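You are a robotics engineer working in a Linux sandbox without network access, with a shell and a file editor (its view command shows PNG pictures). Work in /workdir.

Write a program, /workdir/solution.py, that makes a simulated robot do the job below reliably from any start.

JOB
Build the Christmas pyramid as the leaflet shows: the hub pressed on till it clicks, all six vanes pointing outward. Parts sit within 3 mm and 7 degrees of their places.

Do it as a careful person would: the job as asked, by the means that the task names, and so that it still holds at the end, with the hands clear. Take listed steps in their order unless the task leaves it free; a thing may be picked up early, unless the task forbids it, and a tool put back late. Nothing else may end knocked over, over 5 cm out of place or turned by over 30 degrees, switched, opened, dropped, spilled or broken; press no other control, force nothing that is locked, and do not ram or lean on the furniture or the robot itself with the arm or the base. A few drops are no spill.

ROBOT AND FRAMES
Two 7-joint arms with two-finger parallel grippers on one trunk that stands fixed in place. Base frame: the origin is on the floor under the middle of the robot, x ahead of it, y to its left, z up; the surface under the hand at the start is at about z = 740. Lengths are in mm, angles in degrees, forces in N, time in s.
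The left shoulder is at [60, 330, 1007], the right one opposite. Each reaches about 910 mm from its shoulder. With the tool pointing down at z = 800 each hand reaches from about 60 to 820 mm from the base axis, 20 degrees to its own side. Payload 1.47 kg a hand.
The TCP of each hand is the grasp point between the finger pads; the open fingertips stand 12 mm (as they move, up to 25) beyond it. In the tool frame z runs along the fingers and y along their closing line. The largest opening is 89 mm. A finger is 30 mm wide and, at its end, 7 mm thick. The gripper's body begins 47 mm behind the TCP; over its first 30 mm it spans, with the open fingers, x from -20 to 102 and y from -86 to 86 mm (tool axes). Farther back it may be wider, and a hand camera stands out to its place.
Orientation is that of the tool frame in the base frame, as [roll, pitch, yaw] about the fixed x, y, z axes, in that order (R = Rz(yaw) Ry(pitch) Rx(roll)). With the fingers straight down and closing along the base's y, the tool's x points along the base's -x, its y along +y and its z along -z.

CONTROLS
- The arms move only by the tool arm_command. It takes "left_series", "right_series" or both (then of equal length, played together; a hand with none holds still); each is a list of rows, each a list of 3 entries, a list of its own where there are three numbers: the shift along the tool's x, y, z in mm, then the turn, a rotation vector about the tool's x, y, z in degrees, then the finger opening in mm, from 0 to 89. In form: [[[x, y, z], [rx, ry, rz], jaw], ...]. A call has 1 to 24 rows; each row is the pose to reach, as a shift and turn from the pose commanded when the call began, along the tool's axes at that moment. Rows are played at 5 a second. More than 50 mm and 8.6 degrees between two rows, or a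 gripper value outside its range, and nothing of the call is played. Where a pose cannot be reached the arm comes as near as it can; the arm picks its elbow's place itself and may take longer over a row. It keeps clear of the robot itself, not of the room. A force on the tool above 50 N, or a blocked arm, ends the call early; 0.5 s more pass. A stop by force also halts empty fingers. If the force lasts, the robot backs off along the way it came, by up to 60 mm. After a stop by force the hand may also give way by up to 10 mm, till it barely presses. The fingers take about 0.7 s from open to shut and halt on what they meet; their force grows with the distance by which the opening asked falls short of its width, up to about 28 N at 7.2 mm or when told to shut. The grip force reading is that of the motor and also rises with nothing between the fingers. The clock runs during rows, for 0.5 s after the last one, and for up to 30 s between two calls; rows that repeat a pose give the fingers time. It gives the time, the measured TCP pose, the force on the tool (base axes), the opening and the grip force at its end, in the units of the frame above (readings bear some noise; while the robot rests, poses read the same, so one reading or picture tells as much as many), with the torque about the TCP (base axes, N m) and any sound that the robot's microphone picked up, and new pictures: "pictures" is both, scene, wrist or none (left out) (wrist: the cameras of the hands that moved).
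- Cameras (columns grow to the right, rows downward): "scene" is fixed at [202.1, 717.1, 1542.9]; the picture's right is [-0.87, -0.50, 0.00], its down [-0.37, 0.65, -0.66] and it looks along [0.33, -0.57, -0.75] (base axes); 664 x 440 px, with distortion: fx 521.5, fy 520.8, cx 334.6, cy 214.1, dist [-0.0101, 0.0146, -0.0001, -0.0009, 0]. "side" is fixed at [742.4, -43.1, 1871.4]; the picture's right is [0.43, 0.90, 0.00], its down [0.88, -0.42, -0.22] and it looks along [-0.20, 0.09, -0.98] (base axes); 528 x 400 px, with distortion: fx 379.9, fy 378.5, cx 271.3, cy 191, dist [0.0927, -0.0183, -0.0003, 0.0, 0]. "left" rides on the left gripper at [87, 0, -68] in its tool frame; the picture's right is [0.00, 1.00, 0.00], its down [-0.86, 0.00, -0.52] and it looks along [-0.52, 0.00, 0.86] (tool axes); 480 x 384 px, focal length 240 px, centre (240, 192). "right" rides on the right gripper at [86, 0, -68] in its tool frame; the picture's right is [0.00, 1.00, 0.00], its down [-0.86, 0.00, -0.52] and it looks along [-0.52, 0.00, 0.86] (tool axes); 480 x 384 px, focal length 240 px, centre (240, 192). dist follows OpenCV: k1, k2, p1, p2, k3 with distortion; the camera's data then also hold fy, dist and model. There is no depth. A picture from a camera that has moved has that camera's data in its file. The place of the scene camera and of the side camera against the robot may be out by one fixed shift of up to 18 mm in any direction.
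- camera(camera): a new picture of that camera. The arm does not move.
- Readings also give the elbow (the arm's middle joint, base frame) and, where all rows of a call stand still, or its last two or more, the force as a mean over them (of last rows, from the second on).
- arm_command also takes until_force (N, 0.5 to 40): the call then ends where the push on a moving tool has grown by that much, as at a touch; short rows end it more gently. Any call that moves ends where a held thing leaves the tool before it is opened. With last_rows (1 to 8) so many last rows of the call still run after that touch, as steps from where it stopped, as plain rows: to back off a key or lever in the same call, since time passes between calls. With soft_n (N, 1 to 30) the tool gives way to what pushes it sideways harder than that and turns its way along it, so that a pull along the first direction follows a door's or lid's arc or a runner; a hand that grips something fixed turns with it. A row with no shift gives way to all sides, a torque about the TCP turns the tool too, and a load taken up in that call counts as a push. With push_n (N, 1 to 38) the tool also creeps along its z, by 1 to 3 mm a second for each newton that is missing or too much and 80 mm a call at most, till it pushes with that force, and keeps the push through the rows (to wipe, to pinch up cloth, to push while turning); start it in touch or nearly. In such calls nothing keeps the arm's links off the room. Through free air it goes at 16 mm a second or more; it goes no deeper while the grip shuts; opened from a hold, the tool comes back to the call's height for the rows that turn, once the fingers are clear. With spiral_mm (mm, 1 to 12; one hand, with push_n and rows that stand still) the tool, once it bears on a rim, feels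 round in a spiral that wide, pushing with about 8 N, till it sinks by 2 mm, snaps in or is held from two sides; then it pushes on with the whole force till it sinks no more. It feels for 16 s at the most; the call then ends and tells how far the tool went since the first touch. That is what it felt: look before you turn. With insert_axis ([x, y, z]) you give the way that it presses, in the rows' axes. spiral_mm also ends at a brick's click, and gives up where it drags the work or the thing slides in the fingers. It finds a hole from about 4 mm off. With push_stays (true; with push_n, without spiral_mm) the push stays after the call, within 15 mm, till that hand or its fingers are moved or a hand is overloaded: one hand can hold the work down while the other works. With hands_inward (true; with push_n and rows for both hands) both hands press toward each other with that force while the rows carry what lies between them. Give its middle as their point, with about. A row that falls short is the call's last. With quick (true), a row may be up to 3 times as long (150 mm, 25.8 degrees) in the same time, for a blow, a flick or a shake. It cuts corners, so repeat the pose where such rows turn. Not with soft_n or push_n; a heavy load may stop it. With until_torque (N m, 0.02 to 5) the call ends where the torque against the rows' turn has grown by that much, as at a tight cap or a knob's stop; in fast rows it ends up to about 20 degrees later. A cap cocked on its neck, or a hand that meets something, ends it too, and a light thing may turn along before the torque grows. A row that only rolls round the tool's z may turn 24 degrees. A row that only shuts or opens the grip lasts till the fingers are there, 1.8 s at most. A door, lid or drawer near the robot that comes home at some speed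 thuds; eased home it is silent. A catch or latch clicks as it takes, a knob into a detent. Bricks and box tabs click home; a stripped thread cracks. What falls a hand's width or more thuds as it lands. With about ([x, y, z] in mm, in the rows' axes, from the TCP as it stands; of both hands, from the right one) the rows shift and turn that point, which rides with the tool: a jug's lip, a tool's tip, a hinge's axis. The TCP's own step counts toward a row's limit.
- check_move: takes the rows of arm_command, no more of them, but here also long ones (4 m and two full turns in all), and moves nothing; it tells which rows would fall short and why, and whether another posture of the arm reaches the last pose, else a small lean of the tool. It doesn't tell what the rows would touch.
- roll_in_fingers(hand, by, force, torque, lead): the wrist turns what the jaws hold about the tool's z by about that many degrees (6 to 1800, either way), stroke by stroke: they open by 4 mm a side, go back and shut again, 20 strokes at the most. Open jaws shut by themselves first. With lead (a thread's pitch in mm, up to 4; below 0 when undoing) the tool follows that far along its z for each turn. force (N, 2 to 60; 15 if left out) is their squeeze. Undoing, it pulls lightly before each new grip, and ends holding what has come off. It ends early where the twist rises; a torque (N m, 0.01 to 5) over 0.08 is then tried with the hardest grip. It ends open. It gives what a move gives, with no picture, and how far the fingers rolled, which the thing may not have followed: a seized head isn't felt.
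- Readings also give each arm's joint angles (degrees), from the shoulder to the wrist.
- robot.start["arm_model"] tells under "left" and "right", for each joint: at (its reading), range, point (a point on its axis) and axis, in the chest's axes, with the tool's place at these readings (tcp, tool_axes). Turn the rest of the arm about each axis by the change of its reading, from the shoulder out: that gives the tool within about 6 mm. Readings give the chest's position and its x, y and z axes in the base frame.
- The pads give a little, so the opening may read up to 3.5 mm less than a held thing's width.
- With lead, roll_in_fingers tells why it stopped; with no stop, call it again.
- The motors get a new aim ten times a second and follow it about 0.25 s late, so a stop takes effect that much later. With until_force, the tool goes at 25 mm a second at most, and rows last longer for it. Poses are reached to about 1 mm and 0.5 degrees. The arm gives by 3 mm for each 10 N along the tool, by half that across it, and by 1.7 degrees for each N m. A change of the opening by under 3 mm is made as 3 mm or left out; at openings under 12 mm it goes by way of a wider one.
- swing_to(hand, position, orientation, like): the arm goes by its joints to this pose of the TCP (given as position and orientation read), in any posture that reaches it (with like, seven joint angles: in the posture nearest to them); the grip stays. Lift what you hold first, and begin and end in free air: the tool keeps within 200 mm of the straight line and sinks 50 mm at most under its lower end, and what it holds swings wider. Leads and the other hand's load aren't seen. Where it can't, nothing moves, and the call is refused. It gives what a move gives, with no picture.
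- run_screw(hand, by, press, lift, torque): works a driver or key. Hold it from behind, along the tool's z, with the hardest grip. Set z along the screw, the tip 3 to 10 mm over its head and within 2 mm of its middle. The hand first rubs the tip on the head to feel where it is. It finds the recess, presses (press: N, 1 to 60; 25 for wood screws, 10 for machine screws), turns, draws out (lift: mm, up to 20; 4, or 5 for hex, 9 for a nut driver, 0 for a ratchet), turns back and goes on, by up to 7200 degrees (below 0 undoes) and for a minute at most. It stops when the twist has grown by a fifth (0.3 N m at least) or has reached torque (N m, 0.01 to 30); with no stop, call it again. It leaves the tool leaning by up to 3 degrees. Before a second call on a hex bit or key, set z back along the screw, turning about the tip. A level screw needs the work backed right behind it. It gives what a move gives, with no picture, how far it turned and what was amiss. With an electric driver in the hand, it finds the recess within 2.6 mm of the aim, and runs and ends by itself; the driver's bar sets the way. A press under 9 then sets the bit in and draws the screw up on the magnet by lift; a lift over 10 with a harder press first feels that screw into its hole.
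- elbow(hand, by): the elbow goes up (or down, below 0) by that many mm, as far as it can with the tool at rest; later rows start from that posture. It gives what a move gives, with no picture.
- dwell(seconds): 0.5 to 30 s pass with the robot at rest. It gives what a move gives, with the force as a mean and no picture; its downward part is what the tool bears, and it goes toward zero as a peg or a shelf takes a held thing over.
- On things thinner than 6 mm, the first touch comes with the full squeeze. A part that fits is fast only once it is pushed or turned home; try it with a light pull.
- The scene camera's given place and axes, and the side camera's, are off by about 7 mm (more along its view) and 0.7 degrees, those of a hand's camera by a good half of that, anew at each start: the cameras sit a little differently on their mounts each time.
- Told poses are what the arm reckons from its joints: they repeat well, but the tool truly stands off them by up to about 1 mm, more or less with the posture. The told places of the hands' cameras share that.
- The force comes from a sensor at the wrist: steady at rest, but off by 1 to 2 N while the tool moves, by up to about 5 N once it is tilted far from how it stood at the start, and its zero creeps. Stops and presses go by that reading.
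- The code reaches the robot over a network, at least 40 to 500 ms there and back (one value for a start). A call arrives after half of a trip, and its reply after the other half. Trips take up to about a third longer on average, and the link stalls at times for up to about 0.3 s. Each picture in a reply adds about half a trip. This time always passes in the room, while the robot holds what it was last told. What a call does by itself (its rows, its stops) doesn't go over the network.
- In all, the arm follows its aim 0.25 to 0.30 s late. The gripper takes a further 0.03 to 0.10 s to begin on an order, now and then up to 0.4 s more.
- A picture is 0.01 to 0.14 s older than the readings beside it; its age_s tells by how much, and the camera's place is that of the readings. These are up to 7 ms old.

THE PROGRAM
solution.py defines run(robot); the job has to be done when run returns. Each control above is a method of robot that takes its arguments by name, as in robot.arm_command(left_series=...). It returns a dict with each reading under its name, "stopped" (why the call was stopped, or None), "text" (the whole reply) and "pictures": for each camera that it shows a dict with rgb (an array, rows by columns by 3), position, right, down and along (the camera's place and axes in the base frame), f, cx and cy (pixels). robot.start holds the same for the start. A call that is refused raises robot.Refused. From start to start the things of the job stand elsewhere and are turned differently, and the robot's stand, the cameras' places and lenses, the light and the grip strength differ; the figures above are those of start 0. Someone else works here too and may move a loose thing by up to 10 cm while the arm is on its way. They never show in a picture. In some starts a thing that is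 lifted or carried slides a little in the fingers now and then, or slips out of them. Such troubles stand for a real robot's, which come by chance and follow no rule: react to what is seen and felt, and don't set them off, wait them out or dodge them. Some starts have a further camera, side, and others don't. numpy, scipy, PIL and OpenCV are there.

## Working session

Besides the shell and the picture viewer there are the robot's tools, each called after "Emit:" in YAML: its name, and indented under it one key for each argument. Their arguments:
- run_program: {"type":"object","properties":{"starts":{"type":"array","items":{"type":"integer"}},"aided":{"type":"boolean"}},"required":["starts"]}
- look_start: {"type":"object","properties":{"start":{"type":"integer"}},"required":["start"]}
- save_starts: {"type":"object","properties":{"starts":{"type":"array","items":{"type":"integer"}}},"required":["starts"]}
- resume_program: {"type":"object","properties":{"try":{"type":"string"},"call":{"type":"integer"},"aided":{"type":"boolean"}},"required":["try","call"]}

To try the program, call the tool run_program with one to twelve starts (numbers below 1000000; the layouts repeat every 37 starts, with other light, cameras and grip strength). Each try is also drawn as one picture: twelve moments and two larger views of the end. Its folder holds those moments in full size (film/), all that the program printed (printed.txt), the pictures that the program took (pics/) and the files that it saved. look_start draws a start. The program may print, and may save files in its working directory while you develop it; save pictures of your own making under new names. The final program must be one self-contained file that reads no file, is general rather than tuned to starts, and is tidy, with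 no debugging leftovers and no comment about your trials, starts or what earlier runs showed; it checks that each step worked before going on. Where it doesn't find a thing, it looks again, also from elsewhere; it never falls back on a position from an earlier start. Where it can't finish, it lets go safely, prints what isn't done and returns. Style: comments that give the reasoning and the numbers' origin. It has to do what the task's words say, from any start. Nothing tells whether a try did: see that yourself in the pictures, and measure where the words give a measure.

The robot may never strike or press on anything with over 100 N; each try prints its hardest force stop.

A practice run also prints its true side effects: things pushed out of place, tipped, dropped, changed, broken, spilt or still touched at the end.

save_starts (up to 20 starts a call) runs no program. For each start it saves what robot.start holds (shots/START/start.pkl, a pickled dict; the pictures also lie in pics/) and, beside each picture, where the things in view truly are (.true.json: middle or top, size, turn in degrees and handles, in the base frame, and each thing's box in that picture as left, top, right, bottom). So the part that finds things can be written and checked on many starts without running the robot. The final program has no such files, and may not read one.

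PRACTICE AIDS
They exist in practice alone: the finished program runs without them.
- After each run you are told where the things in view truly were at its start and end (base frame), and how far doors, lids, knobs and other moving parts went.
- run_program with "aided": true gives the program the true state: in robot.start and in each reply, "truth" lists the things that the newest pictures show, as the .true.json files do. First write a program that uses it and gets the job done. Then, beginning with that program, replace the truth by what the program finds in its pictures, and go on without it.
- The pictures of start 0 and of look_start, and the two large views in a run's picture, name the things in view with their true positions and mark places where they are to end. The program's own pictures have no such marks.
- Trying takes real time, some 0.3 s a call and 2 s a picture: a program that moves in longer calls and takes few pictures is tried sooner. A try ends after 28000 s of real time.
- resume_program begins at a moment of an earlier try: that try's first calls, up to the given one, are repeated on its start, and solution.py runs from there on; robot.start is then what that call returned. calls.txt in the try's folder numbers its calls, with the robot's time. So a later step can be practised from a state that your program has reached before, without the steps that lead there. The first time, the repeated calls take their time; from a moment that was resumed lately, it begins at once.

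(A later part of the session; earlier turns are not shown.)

```bash
cd /workdir; cat src/p3b_search.py src/p4_arm.py
```

```text
# ---------------------------------------------------------------------------------------------
# Finding things
# ---------------------------------------------------------------------------------------------

# The colour by which each part is sought, and the turns about its own z that leave it the same.
MAIN_COLOUR = {'spindle': WHITE, 'hub': WOOD, 'bar': RED, 'post': WOOD, 'candle': RED, 'fir': GREEN, 'vane': WOOD}
PERIOD = {'base': 180, 'spindle': 120, 'hub': 60, 'bar': 180, 'post': 0, 'candle': 0, 'fir': 0, 'vane': 360}


def screens_of(things, *without):
    return [(thing.shape, thing.at) for thing in things if thing not in without]


def evidence(view, colour, things=()):
    """+1 where the colour shows, -1 where it doesn't, 0 where something known accounts for the pixel."""
    known = [piece for thing in things for piece, own in zip(thing.pieces(), thing.shape.colours)
             if thing.kind not in SLABS or own in (colour, WHITE, BRASS)]
    out = view.colour(colour) / np.float32(127.5) - 1
    out[view.screened | view.mask(known, 3)] = 0
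    return out


def from_above(views, maps, grid):
    """The mean of the views' maps at a level grid of points, drawn toward 0 where few views tell."""
    total, weight = np.zeros((2, *grid.shape[:2]), np.float32)
    for view, image in zip(views, maps):
        uv, depth = view.project(grid)
        seen = sample(image, uv, cv2.BORDER_CONSTANT) * (depth > 50)
        total += seen
        weight += np.abs(seen)
    return total / (weight + 0.7)


def level_grid(bounds, step, z):
    (x0, y0), (x1, y1) = bounds
    return np.stack(np.broadcast_arrays(*np.ix_(np.arange(x0, x1, step), np.arange(y0, y1, step)), z), -1)


def find_table(views):
    """The corners (near right, far left) of the green table top, as far as the views show it."""
    grid = level_grid(((100, -1000), (1500, 1000)), 8, TABLE)
    green = from_above(views, [evidence(view, CLOTH) for view in views], grid) > 0.3
    green = grid[ndimage.binary_opening(green, np.ones((5, 5)))][:, :2]
    return np.array([green.min(0), green.max(0)]) if len(green) > 500 else None


def find_slab(kind, views, things, table):
    """Finds one of the large flat things: its colours within its outline, and not around it."""
    shape, step = SHAPES[kind], 4
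    grid = level_grid(table + [[-20], [20]], step, TABLE + (5 if kind == 'leaflet' else BOARD_TOP))
    pieces = {colour: np.flatnonzero(shape.colours == colour)[-4:] for colour in set(shape.colours)}
    plans = {colour: from_above(views, [evidence(view, colour, things) for view in views], grid) for colour in pieces}
    size = step * int(norm(shape.points[:, :2]).max() / step + 5)
    square = level_grid(((-size, -size), (size + 1, size + 1)), step, 0.0)
    kernels = {}
    for colour, chosen in pieces.items():
        gap = np.min([shape.gaps(square.reshape(-1, 3) + shape.centres[k, 2] * Z)[:, k] for k in chosen], 0)
        front = square[..., 0].ravel() < (40 if kind == 'leaflet' else np.inf)  # behind the leaflet all is white
        inside, around = front & (gap < 0), front & (gap > 3) & (gap < 16)
        kernels[colour] = (inside / inside.sum() - around / around.sum()).reshape(square.shape[:2]) / 2 / len(pieces)
    best = (0.35, None)
    for yaw in (range(-45, 46, 3) if kind == 'leaflet' else range(0, 180, 3)):
        spin = cv2.getRotationMatrix2D((size / step, size / step), yaw, 1)
        score = sum(cv2.filter2D(plans[colour], -1, cv2.warpAffine(kernel, spin, kernel.shape), borderType=cv2.BORDER_CONSTANT)
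                    for colour, kernel in kernels.items())
        if score.max() > best[0]:
            best = (score.max(), pose((*grid.reshape(-1, 3)[score.argmax(), :2], TABLE)) @ turn(yaw * Z))
    if best[1] is None:
        return None
    # The base is nearly square, so only its edges and holes tell which way it is turned.
    bodies = [fit(views, [Body(shape, best[1] @ turn(yaw * Z), (8, 8, 0.5, 0.1, 0.1, 3))], screens_of(things),
                  reaches=(10, 6, 3, 2), slack=0.5, spacing=6)[0] for yaw in ((0, 90) if kind == 'base' else (0,))]
    best = max(bodies, key=merit)
    return Thing(kind, flat_on_table(best.at), views) if merit(best) > 0.4 else None


def flat_on_table(at):
    return pose((*at[:2, 3], TABLE)) @ turn(azimuth(at[:3, 0]) * Z)


@lru_cache(maxsize=None)
def patches(kind):
    """Even samples of the part's surface in its main colour, with normals as long as their share of it."""
    shape, random = SHAPES[kind], np.random.default_rng(0)
    hulls = [hull for hull, colour in zip(shape.hulls, shape.colours) if colour == MAIN_COLOUR[kind]]
    corners = np.vstack([hull.points[hull.simplices] for hull in hulls])
    normals = np.vstack([hull.equations[:, :3] for hull in hulls])
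    areas = norm(np.cross(corners[:, 1] - corners[:, 0], corners[:, 2] - corners[:, 0]))
    chosen = random.choice(len(areas), 3000, p=areas / areas.sum())
    points = (corners[chosen] * random.dirichlet((1, 1, 1), len(chosen))[..., None]).sum(1)
    outside = shape.gaps(points + 0.3 * normals[chosen]).min(1) > 0
    points, normals = points[outside], normals[chosen][outside]
    keep, far = [0], np.inf
    while len(keep) < 110:
        far = np.minimum(far, norm(points - points[keep[-1]]) + 4 * norm(normals - normals[keep[-1]]))
        keep.append(far.argmax())
    return points[keep], normals[keep] * 4 / len(keep)


@lru_cache(maxsize=None)
def attitudes(kind):
    """Orientations to try for a part: upright ones, lying ones, and random ones for all the rest."""
    lying = [turn(-8 * Y) @ turn(way * 86 * X) for way in (1, -1)] if kind == 'vane' else [turn(90 * X)]
    yaws = [turn(yaw * Z) for yaw in range(0, 360, 8)]
    return (np.array(yaws[:1 if PERIOD[kind] < 180 else None])[:, :3, :3],
            np.array([yaw @ rest for yaw in yaws for rest in lying])[:, :3, :3],
            Rotation.random(2000 if kind == 'vane' else 200, random_state=0).as_matrix())


def cover(kind, axes, places, views, maps):
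    """For many poses, how much of the part's colour the part would cover, less the rest that it would."""
    points, normals = patches(kind)
    turned = axes.transpose(0, 2, 1)
    world = points @ turned + places[:, None]
    score = 0
    for view, image in zip(views, maps):
        facing = np.maximum((unit(view.eye - world[:, 0])[:, None] @ axes)[:, 0] @ normals.T, 0)
        score = score + (facing * sample(image, view.project(world)[0], cv2.BORDER_CONSTANT)).sum(1)
    sunk = TABLE - 3 - world[..., 2].min(1)
    return score / len(views) - 0.03 * np.maximum(sunk, 0)


def best_views(views, point, count):
    """The views that show a point largest, from directions that differ."""
    shown = []
    for view in views:
        uv, depth = view.project(point)
        if depth > 50 and view.shows(uv, 10) and not view.screened[int(uv[1]), int(uv[0])]:
            shown.append(view)
    chosen = []
    while shown and len(chosen) < count:
        chosen.append(min(shown, key=lambda view: norm(view.eye - point) * (
            1 + sum(ramp(angle(view.eye - point, other.eye - point), 30, 0) for other in chosen))))
        shown.remove(chosen[-1])
    return chosen


def guesses_at(kind, point, views, maps):
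    """A few unlike poses in which the part would best cover the patch of its colour at a point.

    The best poses are shaken at random by ever less, and each keeps the best of its variants.
    """
    random, points = np.random.default_rng(0), patches(kind)[0]
    middle, found = points.mean(0), []
    length = np.linalg.svd(points - middle, full_matrices=False)[2][0]
    anchors = middle + np.outer((-1, 0, 1), length) * np.std(points @ length)
    for axes, free, wanted in zip(attitudes(kind), (Z, Z, np.ones(3)), (1, 2, 4 if kind == 'vane' else 1)):
        axes, places = np.tile(axes, (3, 1, 1)), np.vstack([point - axes @ anchor for anchor in anchors])
        scores = cover(kind, axes, places, views, maps)
        for keep, size in ((25, 8), (15, 6), (10, 4), (6, 2.5), (5, 1.5)):
            order = np.argsort(-scores)[:keep * wanted]
            jitter = random.normal(size=(2, len(order), 16, 3)) * size * (np.arange(16) > 0)[:, None]
            centres = np.repeat(places[order] + axes[order] @ middle, 16, 0) + jitter[0].reshape(-1, 3)
            axes = Rotation.from_rotvec(jitter[1].reshape(-1, 3) * free, degrees=True).as_matrix() @ np.repeat(axes[order], 16, 0)
            places = centres - axes @ middle
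            scores = cover(kind, axes, places, views, maps)
            order = scores.reshape(-1, 16).argmax(1) + 16 * np.arange(len(order))
            axes, places, scores = axes[order], places[order], scores[order]
        wanted += len(found)
        for k in np.argsort(-scores):
            at = pose(places[k], axes[k])
            if len(found) < wanted and all(differ(kind, at, other) > 7 for _, other in found):
                found.append((scores[k], at))
    best = max(score for score, _ in found)
    return [at for score, at in found if score >= best - 0.5 * abs(best)]


def differ(kind, a, b):
    """How far the part's ends are apart in two poses, its likeness under turns left aside."""
    marks = {'vane': ((0, 0, 0), (0, 0, 48), (75, 0, 28))}.get(kind, np.outer((0, SHAPES[kind].points[:, 2].max()), Z))
    if kind == 'bar':
        marks = np.array([(90, 0, 8), (-90, 0, 8)])
        return min(norm(apply(a, marks) - apply(b, marks[::way])).max() for way in (1, -1))
    return norm(apply(a, marks) - apply(b, marks)).max()


def look_alikes(kind, at):
    """The poses that may be mistaken for this one: end over end, or turned by part of a period."""
    shape = SHAPES[kind]
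    if kind == 'vane':
        return [at @ turn(180 * X, BLADE[:3, 3])]
    if kind in ('spindle', 'hub'):
        return [at @ turn(yaw * Z) for yaw in range(15, PERIOD[kind], 15)]
    if kind == 'bar':
        return [at @ turn(90 * X, shape.middle)]
    return [at @ turn(180 * X, shape.middle)] * int(at[2, 2] < 0.9)


def upright(at, about):
    return turn_onto(at[:3, 2], Z, apply(at, about)) @ at


def best_fit(kind, guesses, views, screens):
    """Fits each guess to the edges, then the best one's look-alikes, and returns the best body."""
    shape = SHAPES[kind]

    def fitted(at, reaches):
        # The bar is alike on both faces, and none of the others can stand on its head.
        if at[2, 2] < (0 if kind == 'bar' else -0.9):
            at = at @ turn(180 * X, shape.middle)
        standing = angle(at[:3, 2], Z) < 7
        tilt = 1.0 if standing else 8
        body = Body(shape, upright(at, shape.middle) if standing else at, (4, 4, 4, tilt, tilt, 10 if PERIOD[kind] else 0.1))
        return fit(views, [body], screens, reaches, slack=0.4, spacing=3)[0]

    best = max((fitted(at, (6, 4, 2)) for at in guesses), key=merit)
    if best.support > 0.35:
        best = max((fitted(at, (5, 3, 2)) for at in [best.at, *look_alikes(kind, best.at)]), key=merit)
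    return best


def merit(body):
    return body.support * body.length / (body.length + 30)


def find_parts(kind, count, views, things, bounds, top=TABLE + 60):
    """Finds up to `count` more parts of a kind within bounds, starting from patches of their colour."""
    found, colour = [], MAIN_COLOUR[kind]
    maps = {view: evidence(view, colour, things) for view in views}
    grids = np.array([level_grid(bounds, 4, z) for z in np.arange(TABLE + 6, top, 8)])
    grown = [cv2.dilate(image, np.ones((3, 3))) for image in maps.values()]
    solid = ramp(np.array([from_above(views, grown, grid) for grid in grids]), 0.2, 0.6)
    size = {'spindle': 20, 'hub': 16}.get(kind, 7)
    peaks = ndimage.gaussian_filter(solid, (0.7, size / 4, size / 4), mode='constant')
    for _ in range(count + 8):
        if len(found) == count or peaks.max() < 0.1:
            break
        point = grids.reshape(-1, 3)[peaks.argmax()]
        peaks[norm(grids - point) < 2.5 * size] = 0
        near = best_views(views, point, 4)
        if not near:
            continue
        body = best_fit(kind, guesses_at(kind, point, near, [maps[view] for view in near]), near, screens_of(things + found))
        covered = cover(kind, body.at[None, :3, :3], body.at[None, :3, 3], near, [maps[view] for view in near])[0]
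        TRACE.append((kind, point, body, covered, len(near)))
        if merit(body) > 0.55 and covered > 0.05:
            found.append(Thing(kind, body.at, near))
            for view, image in maps.items():
                image[view.mask(found[-1].pieces(), 2)] = 0
            nearby = norm(grids - found[-1].middle) < found[-1].shape.radius + 40
            peaks[nearby] *= found[-1].shape.gaps(apply(inv(body.at), grids[nearby] * (1, 1, 0) + point * Z)).min(1) > 12
    return found

TRACE = []

# ---------------------------------------------------------------------------------------------
# Arms
# ---------------------------------------------------------------------------------------------

OPEN = 89.0  # the fingers' widest opening


def told_camera(picture):
    return frame(picture['position'], picture['down'], picture['along'])


def dot(a, b):
    return (a * b).sum(-1)


def wrap(degrees):
    return (degrees + 180) % 360 - 180


class Chain:
    """One arm's kinematics in the base frame. Each of its axes is square to the next."""

    def __init__(self, start, side):
        model = start['arm_model'][side]
        moved = pose(start['chest position'], np.transpose(start['chest axes']))
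        self.axes, self.points = np.zeros((2, 7, 3))
        for j, (reading, axis, point) in enumerate(zip(model['at'], unit(model['axis']), np.array(model['point']))):
            self.axes[j], self.points[j] = moved[:3, :3] @ axis, apply(moved, point)
            moved = moved @ turn(-reading * axis, point)
        self.tool = moved @ pose(model['tcp'], np.transpose(model['tool_axes']))
        self.shoulder = self.points[0]
        # A margin of 10 degrees leaves room for the robot's own choice of elbow during rows. The
        # tighter bounds on the elbow and the wrist keep the arm from folding onto itself.
        self.low, self.high = (np.array(model['range']) + [10, -10]).T
        self.low[5], self.high[[3, 5]] = -70, (160, 140)
        self.zero = self.angles(self.axes)
        self.last = np.arange(self.low[6], self.high[6] + 1, 5.0)
        self.back = np.array([inv(self.tool) @ turn(-a * self.axes[6], self.points[6]) for a in self.last])

    def angles(self, axes):
        """Each of the first six joints' angles, as the turn from the axis before to the axis after."""
        before = np.concatenate([np.broadcast_to(self.axes[1], axes[..., :1, :].shape), axes[..., :5, :]], -2)
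        after = axes[..., 1:, :]
        return np.degrees(np.arctan2(dot(np.cross(before, after), axes[..., :6, :]), dot(before, after)))

    def forward(self, joints):
        """The tool's poses, and the points on the joints' axes, for rows of joint angles."""
        moved, points = np.tile(np.eye(4), (len(joints), 1, 1)), []
        for axis, point, degrees in zip(self.axes, self.points, np.transpose(joints)):
            points.append(moved[:, :3, :3] @ point + moved[:, :3, 3])
            step = np.tile(np.eye(4), (len(joints), 1, 1))
            step[:, :3, :3] = Rotation.from_rotvec(np.outer(degrees, axis), degrees=True).as_matrix()
            step[:, :3, 3] = point - step[:, :3, :3] @ point
            moved = moved @ step
        return moved @ self.tool, np.stack(points, 1)

    def postures(self, tools):
        """All postures for the tool poses: whose each is, its joint angles, and how awkward it is.

        With the last joint's angle chosen, the wrist's place and axis are known. The distance from
        the shoulder gives the elbow's angle, and the arm's plane follows since the forearm is square
        to the wrist's axis. Vectors in the arm's plane are written as complex numbers.
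        """
        last, back = self.last, self.back
        line = (tools[:, None, :3] @ (back @ np.r_[self.points[5], 1])[..., None])[..., 0] - self.shoulder
        wrist = (tools[:, None, :3, :3] @ (back[:, :3, :3] @ self.axes[5])[..., None])[..., 0]
        plane = self.axes[2] + 1j * np.cross(self.axes[3], self.axes[2])
        upper, fore = (self.points[3] - self.shoulder) @ plane, (self.points[5] - self.points[3]) @ plane
        # The last 8 mm of the reach are left unused: there the elbow is nearly straight.
        spare = abs(upper) + abs(fore) - 8 - norm(line)
        owner, which = np.nonzero((spare > 0) & (norm(line) > 150))
        line, wrist, spare = line[owner, which], wrist[owner, which], spare[owner, which]
        bend = np.arccos((dot(line, line) - abs(upper) ** 2 - abs(fore) ** 2) / (2 * abs(upper * fore)))
        elbow = np.exp(1j * (np.angle(upper / fore) + bend))
        pointing = np.exp(-1j * np.angle(upper + fore * elbow))
        third, fifth = pointing, (self.axes[4] @ plane) * elbow * pointing
        line = unit(line)
        across = wrist - dot(wrist, line)[:, None] * line
        cosine = -fifth.real / fifth.imag * dot(wrist, line) / np.maximum(norm(across), 1e-9)
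        found = []
        keep = np.flatnonzero(np.abs(cosine) < 1)
        line, across, cosine = line[keep], unit(across[keep]), cosine[keep, None]
        for way in (1, -1):
            side = cosine * across + way * np.sqrt(1 - cosine ** 2) * np.cross(line, across)
            upper_axis, fore_axis, arm = (c.real[:, None] * line + c.imag[:, None] * side
                                          for c in (third[keep], fifth[keep], upper * pointing[keep]))
            # The elbow belongs above the line from the shoulder to the wrist.
            raised = dot(unit(arm - dot(arm, line)[:, None] * line), unit(Z - line[:, 2:] * line))
            for flip in (1, -1):
                axes = np.stack([np.broadcast_to(self.axes[0], line.shape),
                                 flip * unit(np.cross(self.axes[0], upper_axis)), upper_axis, np.cross(line, side),
                                 fore_axis, wrist[keep], tools[owner[keep], :3, :3] @ (self.axes[6] @ self.tool[:3, :3])], 1)
                joints = np.c_[wrap(self.angles(axes) - self.zero), last[which[keep]]]
                margin = np.minimum(joints - self.low, self.high - joints).min(1)
                awkward = (3 * (1 - raised) + (joints[:, 2] / 110) ** 2 + (joints[:, 4] / 130) ** 2
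                           + ramp(margin, 25, 0) ** 2 + 1.5 * ramp(spare[keep], 40, 0) ** 2)
                good = (margin >= 0) & (raised > 0.1)
                found.append((owner[keep][good], joints[good], awkward[good]))
        return map(np.concatenate, zip(*found))

    def solve(self, tools, like, effort=1.0):
        """For each pose the best posture and its cost, which is infinite where there is none.

        Turning a joint 200 degrees away from `like` costs `effort`.
        """
        tools = np.reshape(tools, (-1, 4, 4))
        like = np.broadcast_to(like, (len(tools), 7))
        best, costs = np.array(like), np.full(len(tools), np.inf)
        for first in range(0, len(tools), 500):
            owner, joints, cost = self.postures(tools[first:first + 500])
            owner = owner + first
            cost = cost + effort * norm(joints - like[owner]) / 200
            order = np.lexsort((cost, owner))
            order = order[np.unique(owner[order], return_index=True)[1]]
            best[owner[order]], costs[owner[order]] = joints[order], cost[order]
        return best, costs

    def balls(self, joints):
        """Balls (x, y, z, radius) that enclose the links; the last six enclose the gripper."""
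        tools, points = self.forward(np.reshape(joints, (-1, 7)))
        shoulder, elbow, wrist = points[:, 0], points[:, 3], points[:, 5]
        balls = [(shoulder + share * (elbow - shoulder), 70) for share in (0.35, 0.7, 1)]
        balls += [(elbow + share * (wrist - elbow), 66) for share in (0.2, 0.4, 0.6, 0.8, 1)]
        balls += [(tools[:, :3] @ (*place, 1), radius) for place, radius in (
            ((0, 0, -255), 52), ((0, 0, -205), 48),
            ((0, 0, -160), 52), ((-8, 0, -105), 60), ((0, 42, -50), 48), ((0, -42, -50), 48), ((0, 0, -5), 50),
            ((90, 0, -84), 30))]
        return np.stack([np.c_[centre, np.full(len(centre), radius)] for centre, radius in balls], 1)


class Mishap(Exception):
    """A step did not go as planned; the job goes on from whatever is then seen."""


class Arm:
    """One arm: its latest readings, its moves, and what it holds."""

    def __init__(self, robot, side):
        self.robot, self.side = robot, side
        self.chain = Chain(robot.start, side)
        self.cloth = np.full(3, 128.0)  # the table's colour in this hand's pictures
        self.jaw, self.settled = OPEN, True
        self.held, self.in_hand = None, None  # the thing, and its pose in the tool
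        self.read(robot.start)
        # The camera's told place on the hand is off by some 4 mm and 0.4 degrees, says the task.
        self.told_mount = inv(self.at) @ told_camera(robot.start['pictures'][side])
        self.mount = Body(None, self.told_mount, (5, 5, 5, 0.4, 0.4, 0.4), pose())

    def read(self, reply):
        side = self.side
        self.at = pose(reply[f'{side}_position'],
                       Rotation.from_euler('xyz', reply[f'{side}_orientation'], degrees=True).as_matrix())
        self.joints = np.array(reply[f'{side}_joint angles'])
        self.width = reply[f'{side}_width']
        self.force = np.array(reply.get(f'{side}_mean force', reply[f'{side}_force']))
        self.stopped, self.text = reply['stopped'], reply['text']
        if self.held:
            self.held.at = self.at @ self.in_hand

    def rows(self, poses, **options):
        """Plays the poses as rows. They count from the measured pose, so a steady lag cancels."""
        self.settle()
        steps = [inv(self.at) @ at for at in poses]
        series = [[step[:3, 3].tolist(), rotvec(step).tolist(), float(self.jaw)] for step in steps]
        self.read(self.robot.arm_command(**{f'{self.side}_series': series}, pictures='none', **options))

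    def move(self, *goals, step=25.0, rest=1, **options):
        """Moves along straight lines through the goals, `step` mm a row; a stop ends the move."""
        poses, last = [], self.at
        for goal in goals:
            distance, degrees = apart(last, goal)
            count = int(max(distance / step, degrees / 7)) + 1
            poses += [between(last, goal, (k + 1) / count) for k in range(count)]
            last = goal
        poses += [last] * rest
        for part in np.array_split(poses, (len(poses) + 23) // 24):
            self.rows(part, **options)
            if self.stopped:
                return

    def go_exactly(self, goal, **options):
        """Moves to a pose, and once more by what the readings say is left."""
        for _ in range(3):
            self.move(goal, **options)
            distance, degrees = apart(self.at, goal)
            if self.stopped or (distance < 0.25 and degrees < 0.25):
                break

    def shift(self, by, **options):
        self.move(pose(by) @ self.at, **options)

    def set_jaw(self, opening):
        self.jaw = opening
        self.rows([self.at] * 2)

    def swing(self, joints, goal=None):
        goal = self.chain.forward([joints])[0][0] if goal is None else goal
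        self.read(self.robot.swing_to(
            hand=self.side, position=goal[:3, 3].tolist(), like=np.asarray(joints).tolist(),
            orientation=Rotation.from_matrix(goal[:3, :3]).as_euler('xyz', degrees=True).tolist()))
        self.settled = False

    def settle(self):
        """A swing returns while the tool still has about a millimetre to go."""
        if not self.settled:
            self.read(self.robot.dwell(seconds=0.5))
        self.settled = True

    def screens(self, tool=None):
        opening = round(self.width)
        return [(shape, self.at if tool is None else tool) for shape in (pads(opening), links(opening))]
```

```bash
cd /workdir; cat src/p5_motion.py src/p6_stock.py
```

```text
# ---------------------------------------------------------------------------------------------
# Keeping clear
# ---------------------------------------------------------------------------------------------

ROOMY = 20.0  # gaps beyond this are not told apart
ARMS_APART = 25.0  # least gap between the balls of the two arms


class Obstacles:
    """Some things as they stand now, with the table, and the wall behind it at x = `wall`."""

    def __init__(self, things, wall, lowest=TABLE):
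        self.wall, self.lowest = wall, lowest
        self.points = np.vstack([apply(thing.at, thing.shape.skin) for thing in things] + [np.zeros((1, 3))])
        self.columns = self.points.T.copy()
        self.slabs = [(bare_slab(thing.kind), thing.at) for thing in things if thing.kind in SLABS]

    @cached_property
    def tree(self):
        return cKDTree(self.points)

    def around(self, point):
        """Leaves the gripper's checks to the points within its length of a place, which is quicker."""
        self.columns = self.points[norm(self.points - point) < 290].T.copy()
        return self

    def flat_gaps(self, points):
        """Each point's distance from the table, the wall, and the faces of the large things."""
        columns = points.reshape(-1, 3).T
        gaps = np.minimum(columns[2] - self.lowest, self.wall - columns[0])
        for shape, at in self.slabs:
            local, near = shape.near(at, columns, ROOMY)
            if len(local):
                gaps[near] = np.minimum(gaps[near], shape.gaps(local)[:, 0])
        return gaps.reshape(points.shape[:-1])

    def hand_gap(self, tool, opening, enough=ROOMY):
        """How far the gripper is from everything. Its body counts as 4 mm larger than its fingers."""
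        shape, (corners, extra) = half_hand(round(opening)), hand_corners(round(opening))
        gap = min((self.flat_gaps(apply(tool, corners)) - extra).min(), enough)
        local = shape.near(tool, self.columns, gap + 4, mirrored=True)[0]
        if len(local):
            gap = min(gap, (shape.gaps(local).min(1) - 4 * ramp(fingertip(opening) - local[:, 2], 25, 60)).min())
        return gap

    def ball_gaps(self, balls):
        near = self.tree.query(balls[..., :3], distance_upper_bound=balls[..., 3].max() + ROOMY)[0]
        return np.minimum(np.minimum(near, self.flat_gaps(balls[..., :3])) - balls[..., 3], ROOMY)

    def load_gap(self, thing, at):
        points = apply(at, thing.shape.skin[::3])
        return min(self.tree.query(points, distance_upper_bound=ROOMY)[0].min(), self.flat_gaps(points).min())


@lru_cache(maxsize=None)
def bare_slab(kind):
    return Shape([(SHAPES[kind].corners[0], WOOD)])


def arm_gaps(balls, others):
    """The gap between each posture's balls and the other arm's."""
    others = others.reshape(-1, 4)
    return (norm(balls[:, :, None, :3] - others[:, :3]) - balls[:, :, None, 3] - others[:, 3]).min((1, 2))


def at_trunk(balls):
    """Whether a wrist or hand is at the trunk, which lies behind x = 130 and up to 150 mm over the shoulders."""
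    return ((balls[:, 6:, 0] - balls[:, 6:, 3] < 130) & (balls[:, 6:, 2] - balls[:, 6:, 3] < 1160)).any(1)


class Mover:
    """Both arms among the things: it finds clear ways for them, and places to look from."""

    def __init__(self, robot):
        self.robot = robot
        self.arms = [Arm(robot, side) for side in ('left', 'right')]
        self.things = []
        # Until the table has been seen, the hands stay over the tallest part and before the leaflet.
        self.wall, self.lowest = 800.0, TABLE + 210

    def other(self, arm):
        return self.arms[arm is self.arms[0]]

    def obstacles(self, *without):
        held = [arm.held for arm in self.arms]
        return Obstacles([thing for thing in self.things if thing not in (*without, *held)], self.wall, self.lowest)

    def gaps_along(self, arm, tools, balls, obstacles):
        """The least gap of the arm, its hand and its load at each step of a way."""
        rough = obstacles.ball_gaps(balls)
        gaps = rough[:, :-6].min(1) + 8  # the balls are some 8 mm larger than the links
        for k, tool in enumerate(tools):
            if rough[k, -6:].min() < ROOMY:
                gaps[k] = min(gaps[k], obstacles.hand_gap(tool, arm.width))
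            if arm.held:
                gaps[k] = min(gaps[k], obstacles.load_gap(arm.held, tool @ arm.in_hand))
        return gaps

    def swing_is_clear(self, arm, first, last, obstacles):
        """Whether the arm may go from one posture to the other with all joints turning evenly."""
        way = np.linspace(first, last, int(np.abs(last - first) @ (1, 1, 1, 1, .5, .5, .3) / 2.5) + 2)
        tools, balls = arm.chain.forward(way)[0], arm.chain.balls(way)
        others = self.other(arm).chain.balls(self.other(arm).joints)
        apart_by = arm_gaps(balls, others)
        if apart_by.min() < min(ARMS_APART, apart_by[0] - 1) or at_trunk(balls)[1:].any():
            return False
        if tools[:, 2, 3].min() < tools[[0, -1], 2, 3].min() - 35:  # swing_to allows 50
            return False
        gaps = self.gaps_along(arm, tools, balls, obstacles)
        # The gap has to open as the tool leaves either end.
        needed = np.minimum(15, np.minimum(*(gaps[k] - 2.5 + 0.08 * norm(tools[:, :3, 3] - tools[k, :3, 3]) for k in (0, -1))))
        return (gaps >= needed).all()

    def home(self, arm):
        """A posture high over the arm's own side, out of the other's way."""
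        side = np.sign(arm.chain.shoulder[1])
        return arm.chain.solve(frame((400, 470 * side, 1130), heading(90 + 20 * side), 0.25 * X - Z) @ turn(180 * Z),
                               np.zeros(7))[0][0]

    def route(self, arm, goal, obstacles):
        """Postures that lead to the goal: straight there, or by way of higher ones at either end."""
        def raised(joints):
            tool = arm.chain.forward([joints])[0][0]
            inward = unit((arm.chain.shoulder - tool[:3, 3]) * (1, 1, 0))
            shifts = [up * Z + back * inward for up, back in ((60, 0), (130, 15), (220, 50), (300, 110))]
            shifts += [-70 * tool[:3, 2], 50 * Z - 110 * tool[:3, 2]]
            found, costs = arm.chain.solve([pose(shift) @ tool for shift in shifts], joints, effort=8)
            # Where the arm is stretched too far to go straight up, it can still be lifted at the shoulder.
            lifted = joints - np.outer((9, 20), np.eye(7)[1])
            return [*found[np.isfinite(costs)], *lifted[lifted[:, 1] > arm.chain.low[1]]]

        nodes = [arm.joints, goal, *raised(arm.joints), *raised(goal), self.home(arm)]
        nodes += raised((arm.joints + goal) / 2)
        # Best first; a leg is only checked once it lies on the quickest way that is left.
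        queue, reached = [(0.0, 0.0, [0])], set()
        while queue:
            _, spent, way = heapq.heappop(queue)
            here = way[-1]
            if here in reached or (here and not self.swing_is_clear(arm, nodes[way[-2]], nodes[here], obstacles)):
                continue
            if here == 1:
                return [nodes[k] for k in way[1:]]
            reached.add(here)
            for k in set(range(len(nodes))) - reached:
                more = spent + 60 + np.abs(nodes[k] - nodes[here]).max()
                heapq.heappush(queue, (more + (k != 1) * (60 + np.abs(nodes[k] - goal).max()), more, way + [k]))
        return None

    def travel(self, arm, joints, goal=None, others_yield=True):
        """Takes the arm to a posture; the other arm makes way if it has to."""
        way = self.route(arm, joints, self.obstacles())
        if way is None and others_yield and self.park(self.other(arm)):
            way = self.route(arm, joints, self.obstacles())
        if way is None:
            raise Mishap(f'the {arm.side} arm finds no clear way')
        self.follow(arm, way, goal)

    def follow(self, arm, way, goal=None):
        for leg, joints in enumerate(way):
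            # swing_to keeps within 200 mm of the straight line, so a wide arc is taken in parts.
            ends, middle = np.split(arm.chain.forward([arm.joints, joints, *np.linspace(arm.joints, joints, 9)])[0][:, :3, 3], [2])
            parts = 1 + int(norm(middle - np.linspace(*ends, 9)).max() / 140)
            for k, step in enumerate(np.linspace(arm.joints, joints, parts + 1)[1:]):
                try:
                    arm.swing(step, goal if (leg, k) == (len(way) - 1, parts - 1) else None)
                except self.robot.Refused as refusal:
                    raise Mishap(f'the {arm.side} arm would not swing: {refusal}') from refusal
                if arm.stopped:
                    raise Mishap(f'the {arm.side} arm was stopped on its way: {arm.stopped}')

    def park(self, arm):
        """Sends the arm home. Tells whether it moved."""
        home = self.home(arm)
        way = np.abs(arm.joints - home).max() > 10 and self.route(arm, home, self.obstacles())
        if way:
            self.follow(arm, way)
        return bool(way)

    def make_room(self, arm, postures):
        other = self.other(arm)
        if arm_gaps(arm.chain.balls(postures), other.chain.balls(other.joints)).min() < ARMS_APART + 10:
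            self.park(other)

    def screens_of_other(self, arm):
        other = self.other(arm)
        links_ = [(ball(radius - 10), pose(centre)) for *centre, radius in other.chain.balls(other.joints)[0, 2:-6]]
        return [*other.screens(), (HOUSING, other.at), *links_]

    def view_of(self, arm, picture):
        cloth = cloth_colour(picture['rgb'])
        arm.cloth = arm.cloth if cloth is None else cloth
        tool = told_camera(picture) @ inv(arm.told_mount)
        return View(picture, tool, arm.mount, [*arm.screens(tool), *self.screens_of_other(arm)], arm.cloth)

    def snap(self, arm):
        arm.settle()
        return self.view_of(arm, self.robot.camera(camera=arm.side)['pictures'][arm.side])

    def viewpoints(self, arm, eyes, target, costs, sights=None, keep_off=(), screens=(), hand_side=(0, 0, 0)):
        """Yields postures that look at the target from one of the eyes, the best first.

        `costs` rates the eyes. `sights` are points that neither the things nor the `screens` should
        hide; `keep_off` are more postures of the other arm to stay clear of; `hand_side` is where
        the gripper had best be.
        """
        other, obstacles = self.other(arm), self.obstacles()
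        rolls = np.arange(-180, 180, 45)
        # The gripper shows at the picture's lower edge, so the camera aims 5 degrees under the target.
        tools = np.array([frame(eye, Z + 0.01 * X, target - eye) @ turn(roll * Z) @ turn(-5 * X) @ inv(arm.mount.at)
                          for eye in eyes for roll in rolls])
        joints, total = arm.chain.solve(tools, arm.joints)
        total = total + np.repeat(costs, len(rolls)) + tools[:, :3, 0] @ hand_side
        others = other.chain.balls([other.joints, *keep_off])
        screens = [*screens, *screens_of(self.things), *self.screens_of_other(arm)]
        blocked, queue = {}, [(cost, False, k) for k, cost in enumerate(total) if np.isfinite(cost)]
        heapq.heapify(queue)
        while queue:
            cost, rated, k = heapq.heappop(queue)
            eye = k // len(rolls)
            if not rated:
                if eye not in blocked:
                    blocked[eye] = 0 if sights is None else hidden(eyes[eye], sights + 8 * unit(eyes[eye] - sights), screens).mean()
                heapq.heappush(queue, (cost + 5 * blocked[eye], True, k))
                continue
            balls = arm.chain.balls(joints[k])
            if (arm_gaps(balls, others)[0] > ARMS_APART + 5
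                    and self.gaps_along(arm, tools[k:k + 1], balls, obstacles)[0] > 16):
                yield cost, joints[k], tools[k]

    def look_from(self, arm, eyes, target, costs, **wishes):
        """A picture from the best viewpoint that the arm can get to, or None."""
        obstacles = self.obstacles()
        for _, joints, tool in itertools.islice(self.viewpoints(arm, eyes, target, costs, **wishes), 6):
            way = self.route(arm, joints, obstacles)
            if way:
                self.follow(arm, way, tool)
                return self.snap(arm)
        return None


# ---------------------------------------------------------------------------------------------
# Knowing where everything is
# ---------------------------------------------------------------------------------------------

ORDER = ('spindle', 'fir', 'post', 'bar', 'candle', 'hub', 'vane')  # the leaflet's steps 2 to 8
TABLE_DEPTH = 690.0  # from the wall to the near edge, as measured; only used to aim the cameras


class Seat:
    """A place for a part on its host, and how far the part sinks into it (`depth`)."""

    def __init__(self, kind, host, place, depth, yaw=0.0):
        self.kind, self.host, self.depth = kind, host, depth
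        self.on_host = pose(place) @ turn(yaw * Z)


# The yaws are those of the leaflet's view from above.
SEATS = [Seat('spindle', 'base', (0, 0, BASE_TOP - 18), 18, yaw=30),
         *(Seat('fir', 'spindle', FIR_CIRCLE * heading(a) + (PLATTER_TOP - 10) * Z, 10) for a in (0, 120, 240)),
         *(Seat('post', 'base', (x, 0, BASE_TOP - 16), 16) for x in (POST_X, -POST_X)),
         Seat('bar', 'base', (0, 0, BASE_TOP + 124), 42),
         *(Seat('candle', 'base', (*cup, 26), 14) for cup in CUPS),
         Seat('hub', 'spindle', (0, 0, 168), 18, yaw=30),
         *(Seat('vane', 'hub', SLOT_CIRCLE * heading(a) + (HUB_TOP - 12) * Z, 12, yaw=a) for a in range(0, 360, 60))]


def off_seat(kind, at, seat):
    """How far a part is from a seat's pose, in mm and degrees; it may be turned as its likeness allows."""
    local = inv(seat) @ at
    period = PERIOD[kind] if kind in ('bar', 'vane') else 0
    yaw = abs((azimuth(local[:3, 0]) + period / 2) % period - period / 2) if period else 0
    return norm(apply(local, SHAPES[kind].middle) - SHAPES[kind].middle), np.hypot(angle(local[:3, 2], Z), yaw)


class Watcher(Mover):
    """Keeps the list of things true to what the cameras show."""

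    def __init__(self, robot):
        super().__init__(robot)
        self.table, self.finger_views = None, {}

    def all_of(self, kind):
        return [thing for thing in self.things if thing.kind == kind]

    def built(self, kind):
        return [thing for thing in self.all_of(kind) if thing.seat or kind in SLABS]

    def missing(self, kind):
        return (1 if kind in SLABS else sum(seat.kind == kind for seat in SEATS)) - len(self.all_of(kind))

    def host(self, seat):
        return next(iter(self.built(seat.host)), None)

    def seat_pose(self, seat):
        return self.host(seat).at @ seat.on_host

    def free_seats(self, kind):
        return [seat for seat in SEATS if seat.kind == kind and self.host(seat)
                and not any(thing.seat is seat for thing in self.things)]

    def riders(self, host):
        return [thing for thing in self.things if thing.seat and self.host(thing.seat) is host]

    def update(self, thing, at):
        """Takes a new pose for a thing; what is built onto it goes along."""
        at = flat_on_table(at) if thing.kind in SLABS else at
        for rider in self.riders(thing):
            self.update(rider, at @ inv(thing.at) @ rider.at)
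        thing.at = at

    def forget(self, thing):
        for rider in self.riders(thing):
            self.forget(rider)
        if thing in self.things:
            self.things.remove(thing)

    def body_of(self, thing):
        """The thing as a body to measure, as free to move as its place lets it be."""
        yaw = 8 if PERIOD.get(thing.kind) else 0.1
        if thing.kind in SLABS:
            return Body(thing.shape, thing.at, (4, 4, 1, 0.15, 0.15, 3))
        if thing.seat:
            return Body(thing.shape, thing.at, (2.5, 2.5, 2, 2, 2, yaw), pose(5 * Z))
        tilt = 1 if thing.tilt < 3 else 4
        return Body(thing.shape, thing.at, (3, 3, 3, tilt, tilt, yaw))

    def calibrate(self):
        """Finds each hand camera's true place from the outlines of its own fingers at three openings."""
        views = []
        for opening in (25, 55, OPEN):
            rows = [[[0, 0, 0], [0, 0, 0], opening]] * 2
            reply = self.robot.arm_command(left_series=rows, right_series=rows, pictures='none')
            for arm in self.arms:
                arm.read(reply)
            for arm in self.arms:
                picture, width = self.robot.camera(camera=arm.side)['pictures'][arm.side], round(arm.width, 1)
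                views.append(self.view_of(arm, picture))
                self.finger_views[View(picture, np.eye(4), arm.mount, [(links(width), np.eye(4))], arm.cloth)] = pads(width)
        self.fit_mounts([], [], (24, 16, 10, 6, 3, 2))
        return views[-2:]

    def fit_mounts(self, views, things, reaches):
        """The fingers fix a camera's place well but its aim less so; large things seen from all round fix that."""
        fingers = Body(pads(OPEN), np.eye(4), np.full(6, 0.001))
        fingers.shape_in = self.finger_views.get
        bodies = [Body(thing.shape, thing.at, (5, 5, 0.5, 0.1, 0.1, 2)) for thing in things]
        for body in bodies:
            body.shape_in = dict.fromkeys(views, body.shape).get
        fit([*self.finger_views, *views], [fingers, *bodies], reaches=reaches,
            slack=[0.001] * len(self.finger_views) + [0.3] * len(views), mounts=[arm.mount for arm in self.arms])
        for thing, body in zip(things, bodies):
            self.update(thing, body.at)

    def look_or_clear(self, arm, *where, **wishes):
        """As look_from; if the other arm is in the way, it goes home first."""
        view = self.look_from(arm, *where, **wishes)
        if view is None and self.park(self.other(arm)):
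            view = self.look_from(arm, *where, **wishes)
        return view

    def survey(self, shift=0.0):
        """Pictures of the whole table from 380 mm over it, each arm taking its own side.

        The gripper is held on a different side for each, which shows up errors in the camera's aim.
        """
        views, wall, middle = [], self.table[1, 0], self.table[:, 1].mean()
        for arm in self.arms:
            out = np.sign(arm.chain.shoulder[1]) * Y
            if arm.jaw != OPEN:
                arm.set_jaw(OPEN)
            for before, aside, hand_side in ((420, 110, -out), (610, 120, -X), (610, 370, -X), (400, 380, out)):
                target = np.array([wall - before + 40 + shift, middle, TABLE]) + (aside + shift) * out
                eyes = [target + (-back, 0, 380) for back in (40, 120, 200)]
                views.append(self.look_or_clear(arm, eyes, target, (0, 1, 2), hand_side=1.5 * hand_side))
        return [view for view in views if view]

    def first_look(self):
        views = self.calibrate()
        self.table = find_table(views)
        if self.table is None:
            raise Mishap('the table is not to be seen')
        self.wall = self.table[1, 0] - 150  # the leaflet's upper edge is some 100 mm from the wall
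        views += self.survey()
        self.table = find_table(views)
        self.find_slabs(views)
        self.fit_mounts(views, [thing for thing in self.things if thing.kind != 'leaflet'], (6, 4, 3, 2, 2))
        self.find_missing(views, self.table)
        self.lowest = TABLE
        if not self.missing('leaflet'):
            self.wall = self.table[1, 0] - 10

    def find_slabs(self, views):
        for kind in ('leaflet', 'base', 'dark board', 'light board'):
            found = self.missing(kind) and find_slab(kind, views, self.things, self.table)
            if found:
                self.things.append(found)

    def find_seated(self, views):
        """Finds parts that are in their seats already."""
        for kind in ORDER:
            for seat in self.free_seats(kind):
                at = self.seat_pose(seat)
                near = best_views(views, apply(at, SHAPES[kind].middle), 4)
                if near and self.missing(kind):
                    body = best_fit(kind, [at], near, screens_of(self.things))
                    if self.shows(kind, body, near) and self.sits(kind, body.at, seat):
                        self.things.append(Thing(kind, body.at, near))
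                        self.things[-1].seat = seat

    def sits(self, kind, at, seat):
        distance, degrees = off_seat(kind, at, self.seat_pose(seat))
        return distance < 4 and degrees < 7

    def shows(self, kind, body, views):
        """Whether the body's outline lies on edges, and its colour within them."""
        maps = [evidence(view, MAIN_COLOUR[kind]) for view in views]
        return merit(body) > 0.5 and cover(kind, body.at[None, :3, :3], body.at[None, :3, 3], views, maps)[0] > -0.1

    def find_missing(self, views, bounds):
        self.find_slabs(views)
        self.find_seated(views)
        for kind in MAIN_COLOUR:
            if kind == 'post':
                self.find_posts_on_board(views)
            if self.missing(kind):
                self.things += find_parts(kind, self.missing(kind), views, self.things, bounds)

    def find_posts_on_board(self, views):
        """Posts have the light board's colour, so they are sought by their edges at its holes."""
        found = []
        for board, way, hole in itertools.product(self.all_of('light board') * bool(self.missing('post')), (1, -1), POST_HOLES):
            at = board.at @ pose((*np.multiply(way, hole), BOARD_TOP - POST_HOLE_DEPTH))
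            near = best_views(views, apply(at, SHAPES['post'].middle), 5)
            if near:
                body = fit(near, [Body(SHAPES['post'], at, (1.5, 1.5, 1, 0.7, 0.7, 0.1))], screens_of(self.things), (4, 3, 2), 0.4, 3)[0]
                found.append((merit(body), Thing('post', body.at, near)))
        for worth, post in sorted(found, key=lambda pair: -pair[0]):
            TRACE.append(('post', worth))
            if worth > 0.5 and self.missing('post') and all(norm(post.middle - other.middle) > 20 for other in self.all_of('post')):
                self.things.append(post)
```

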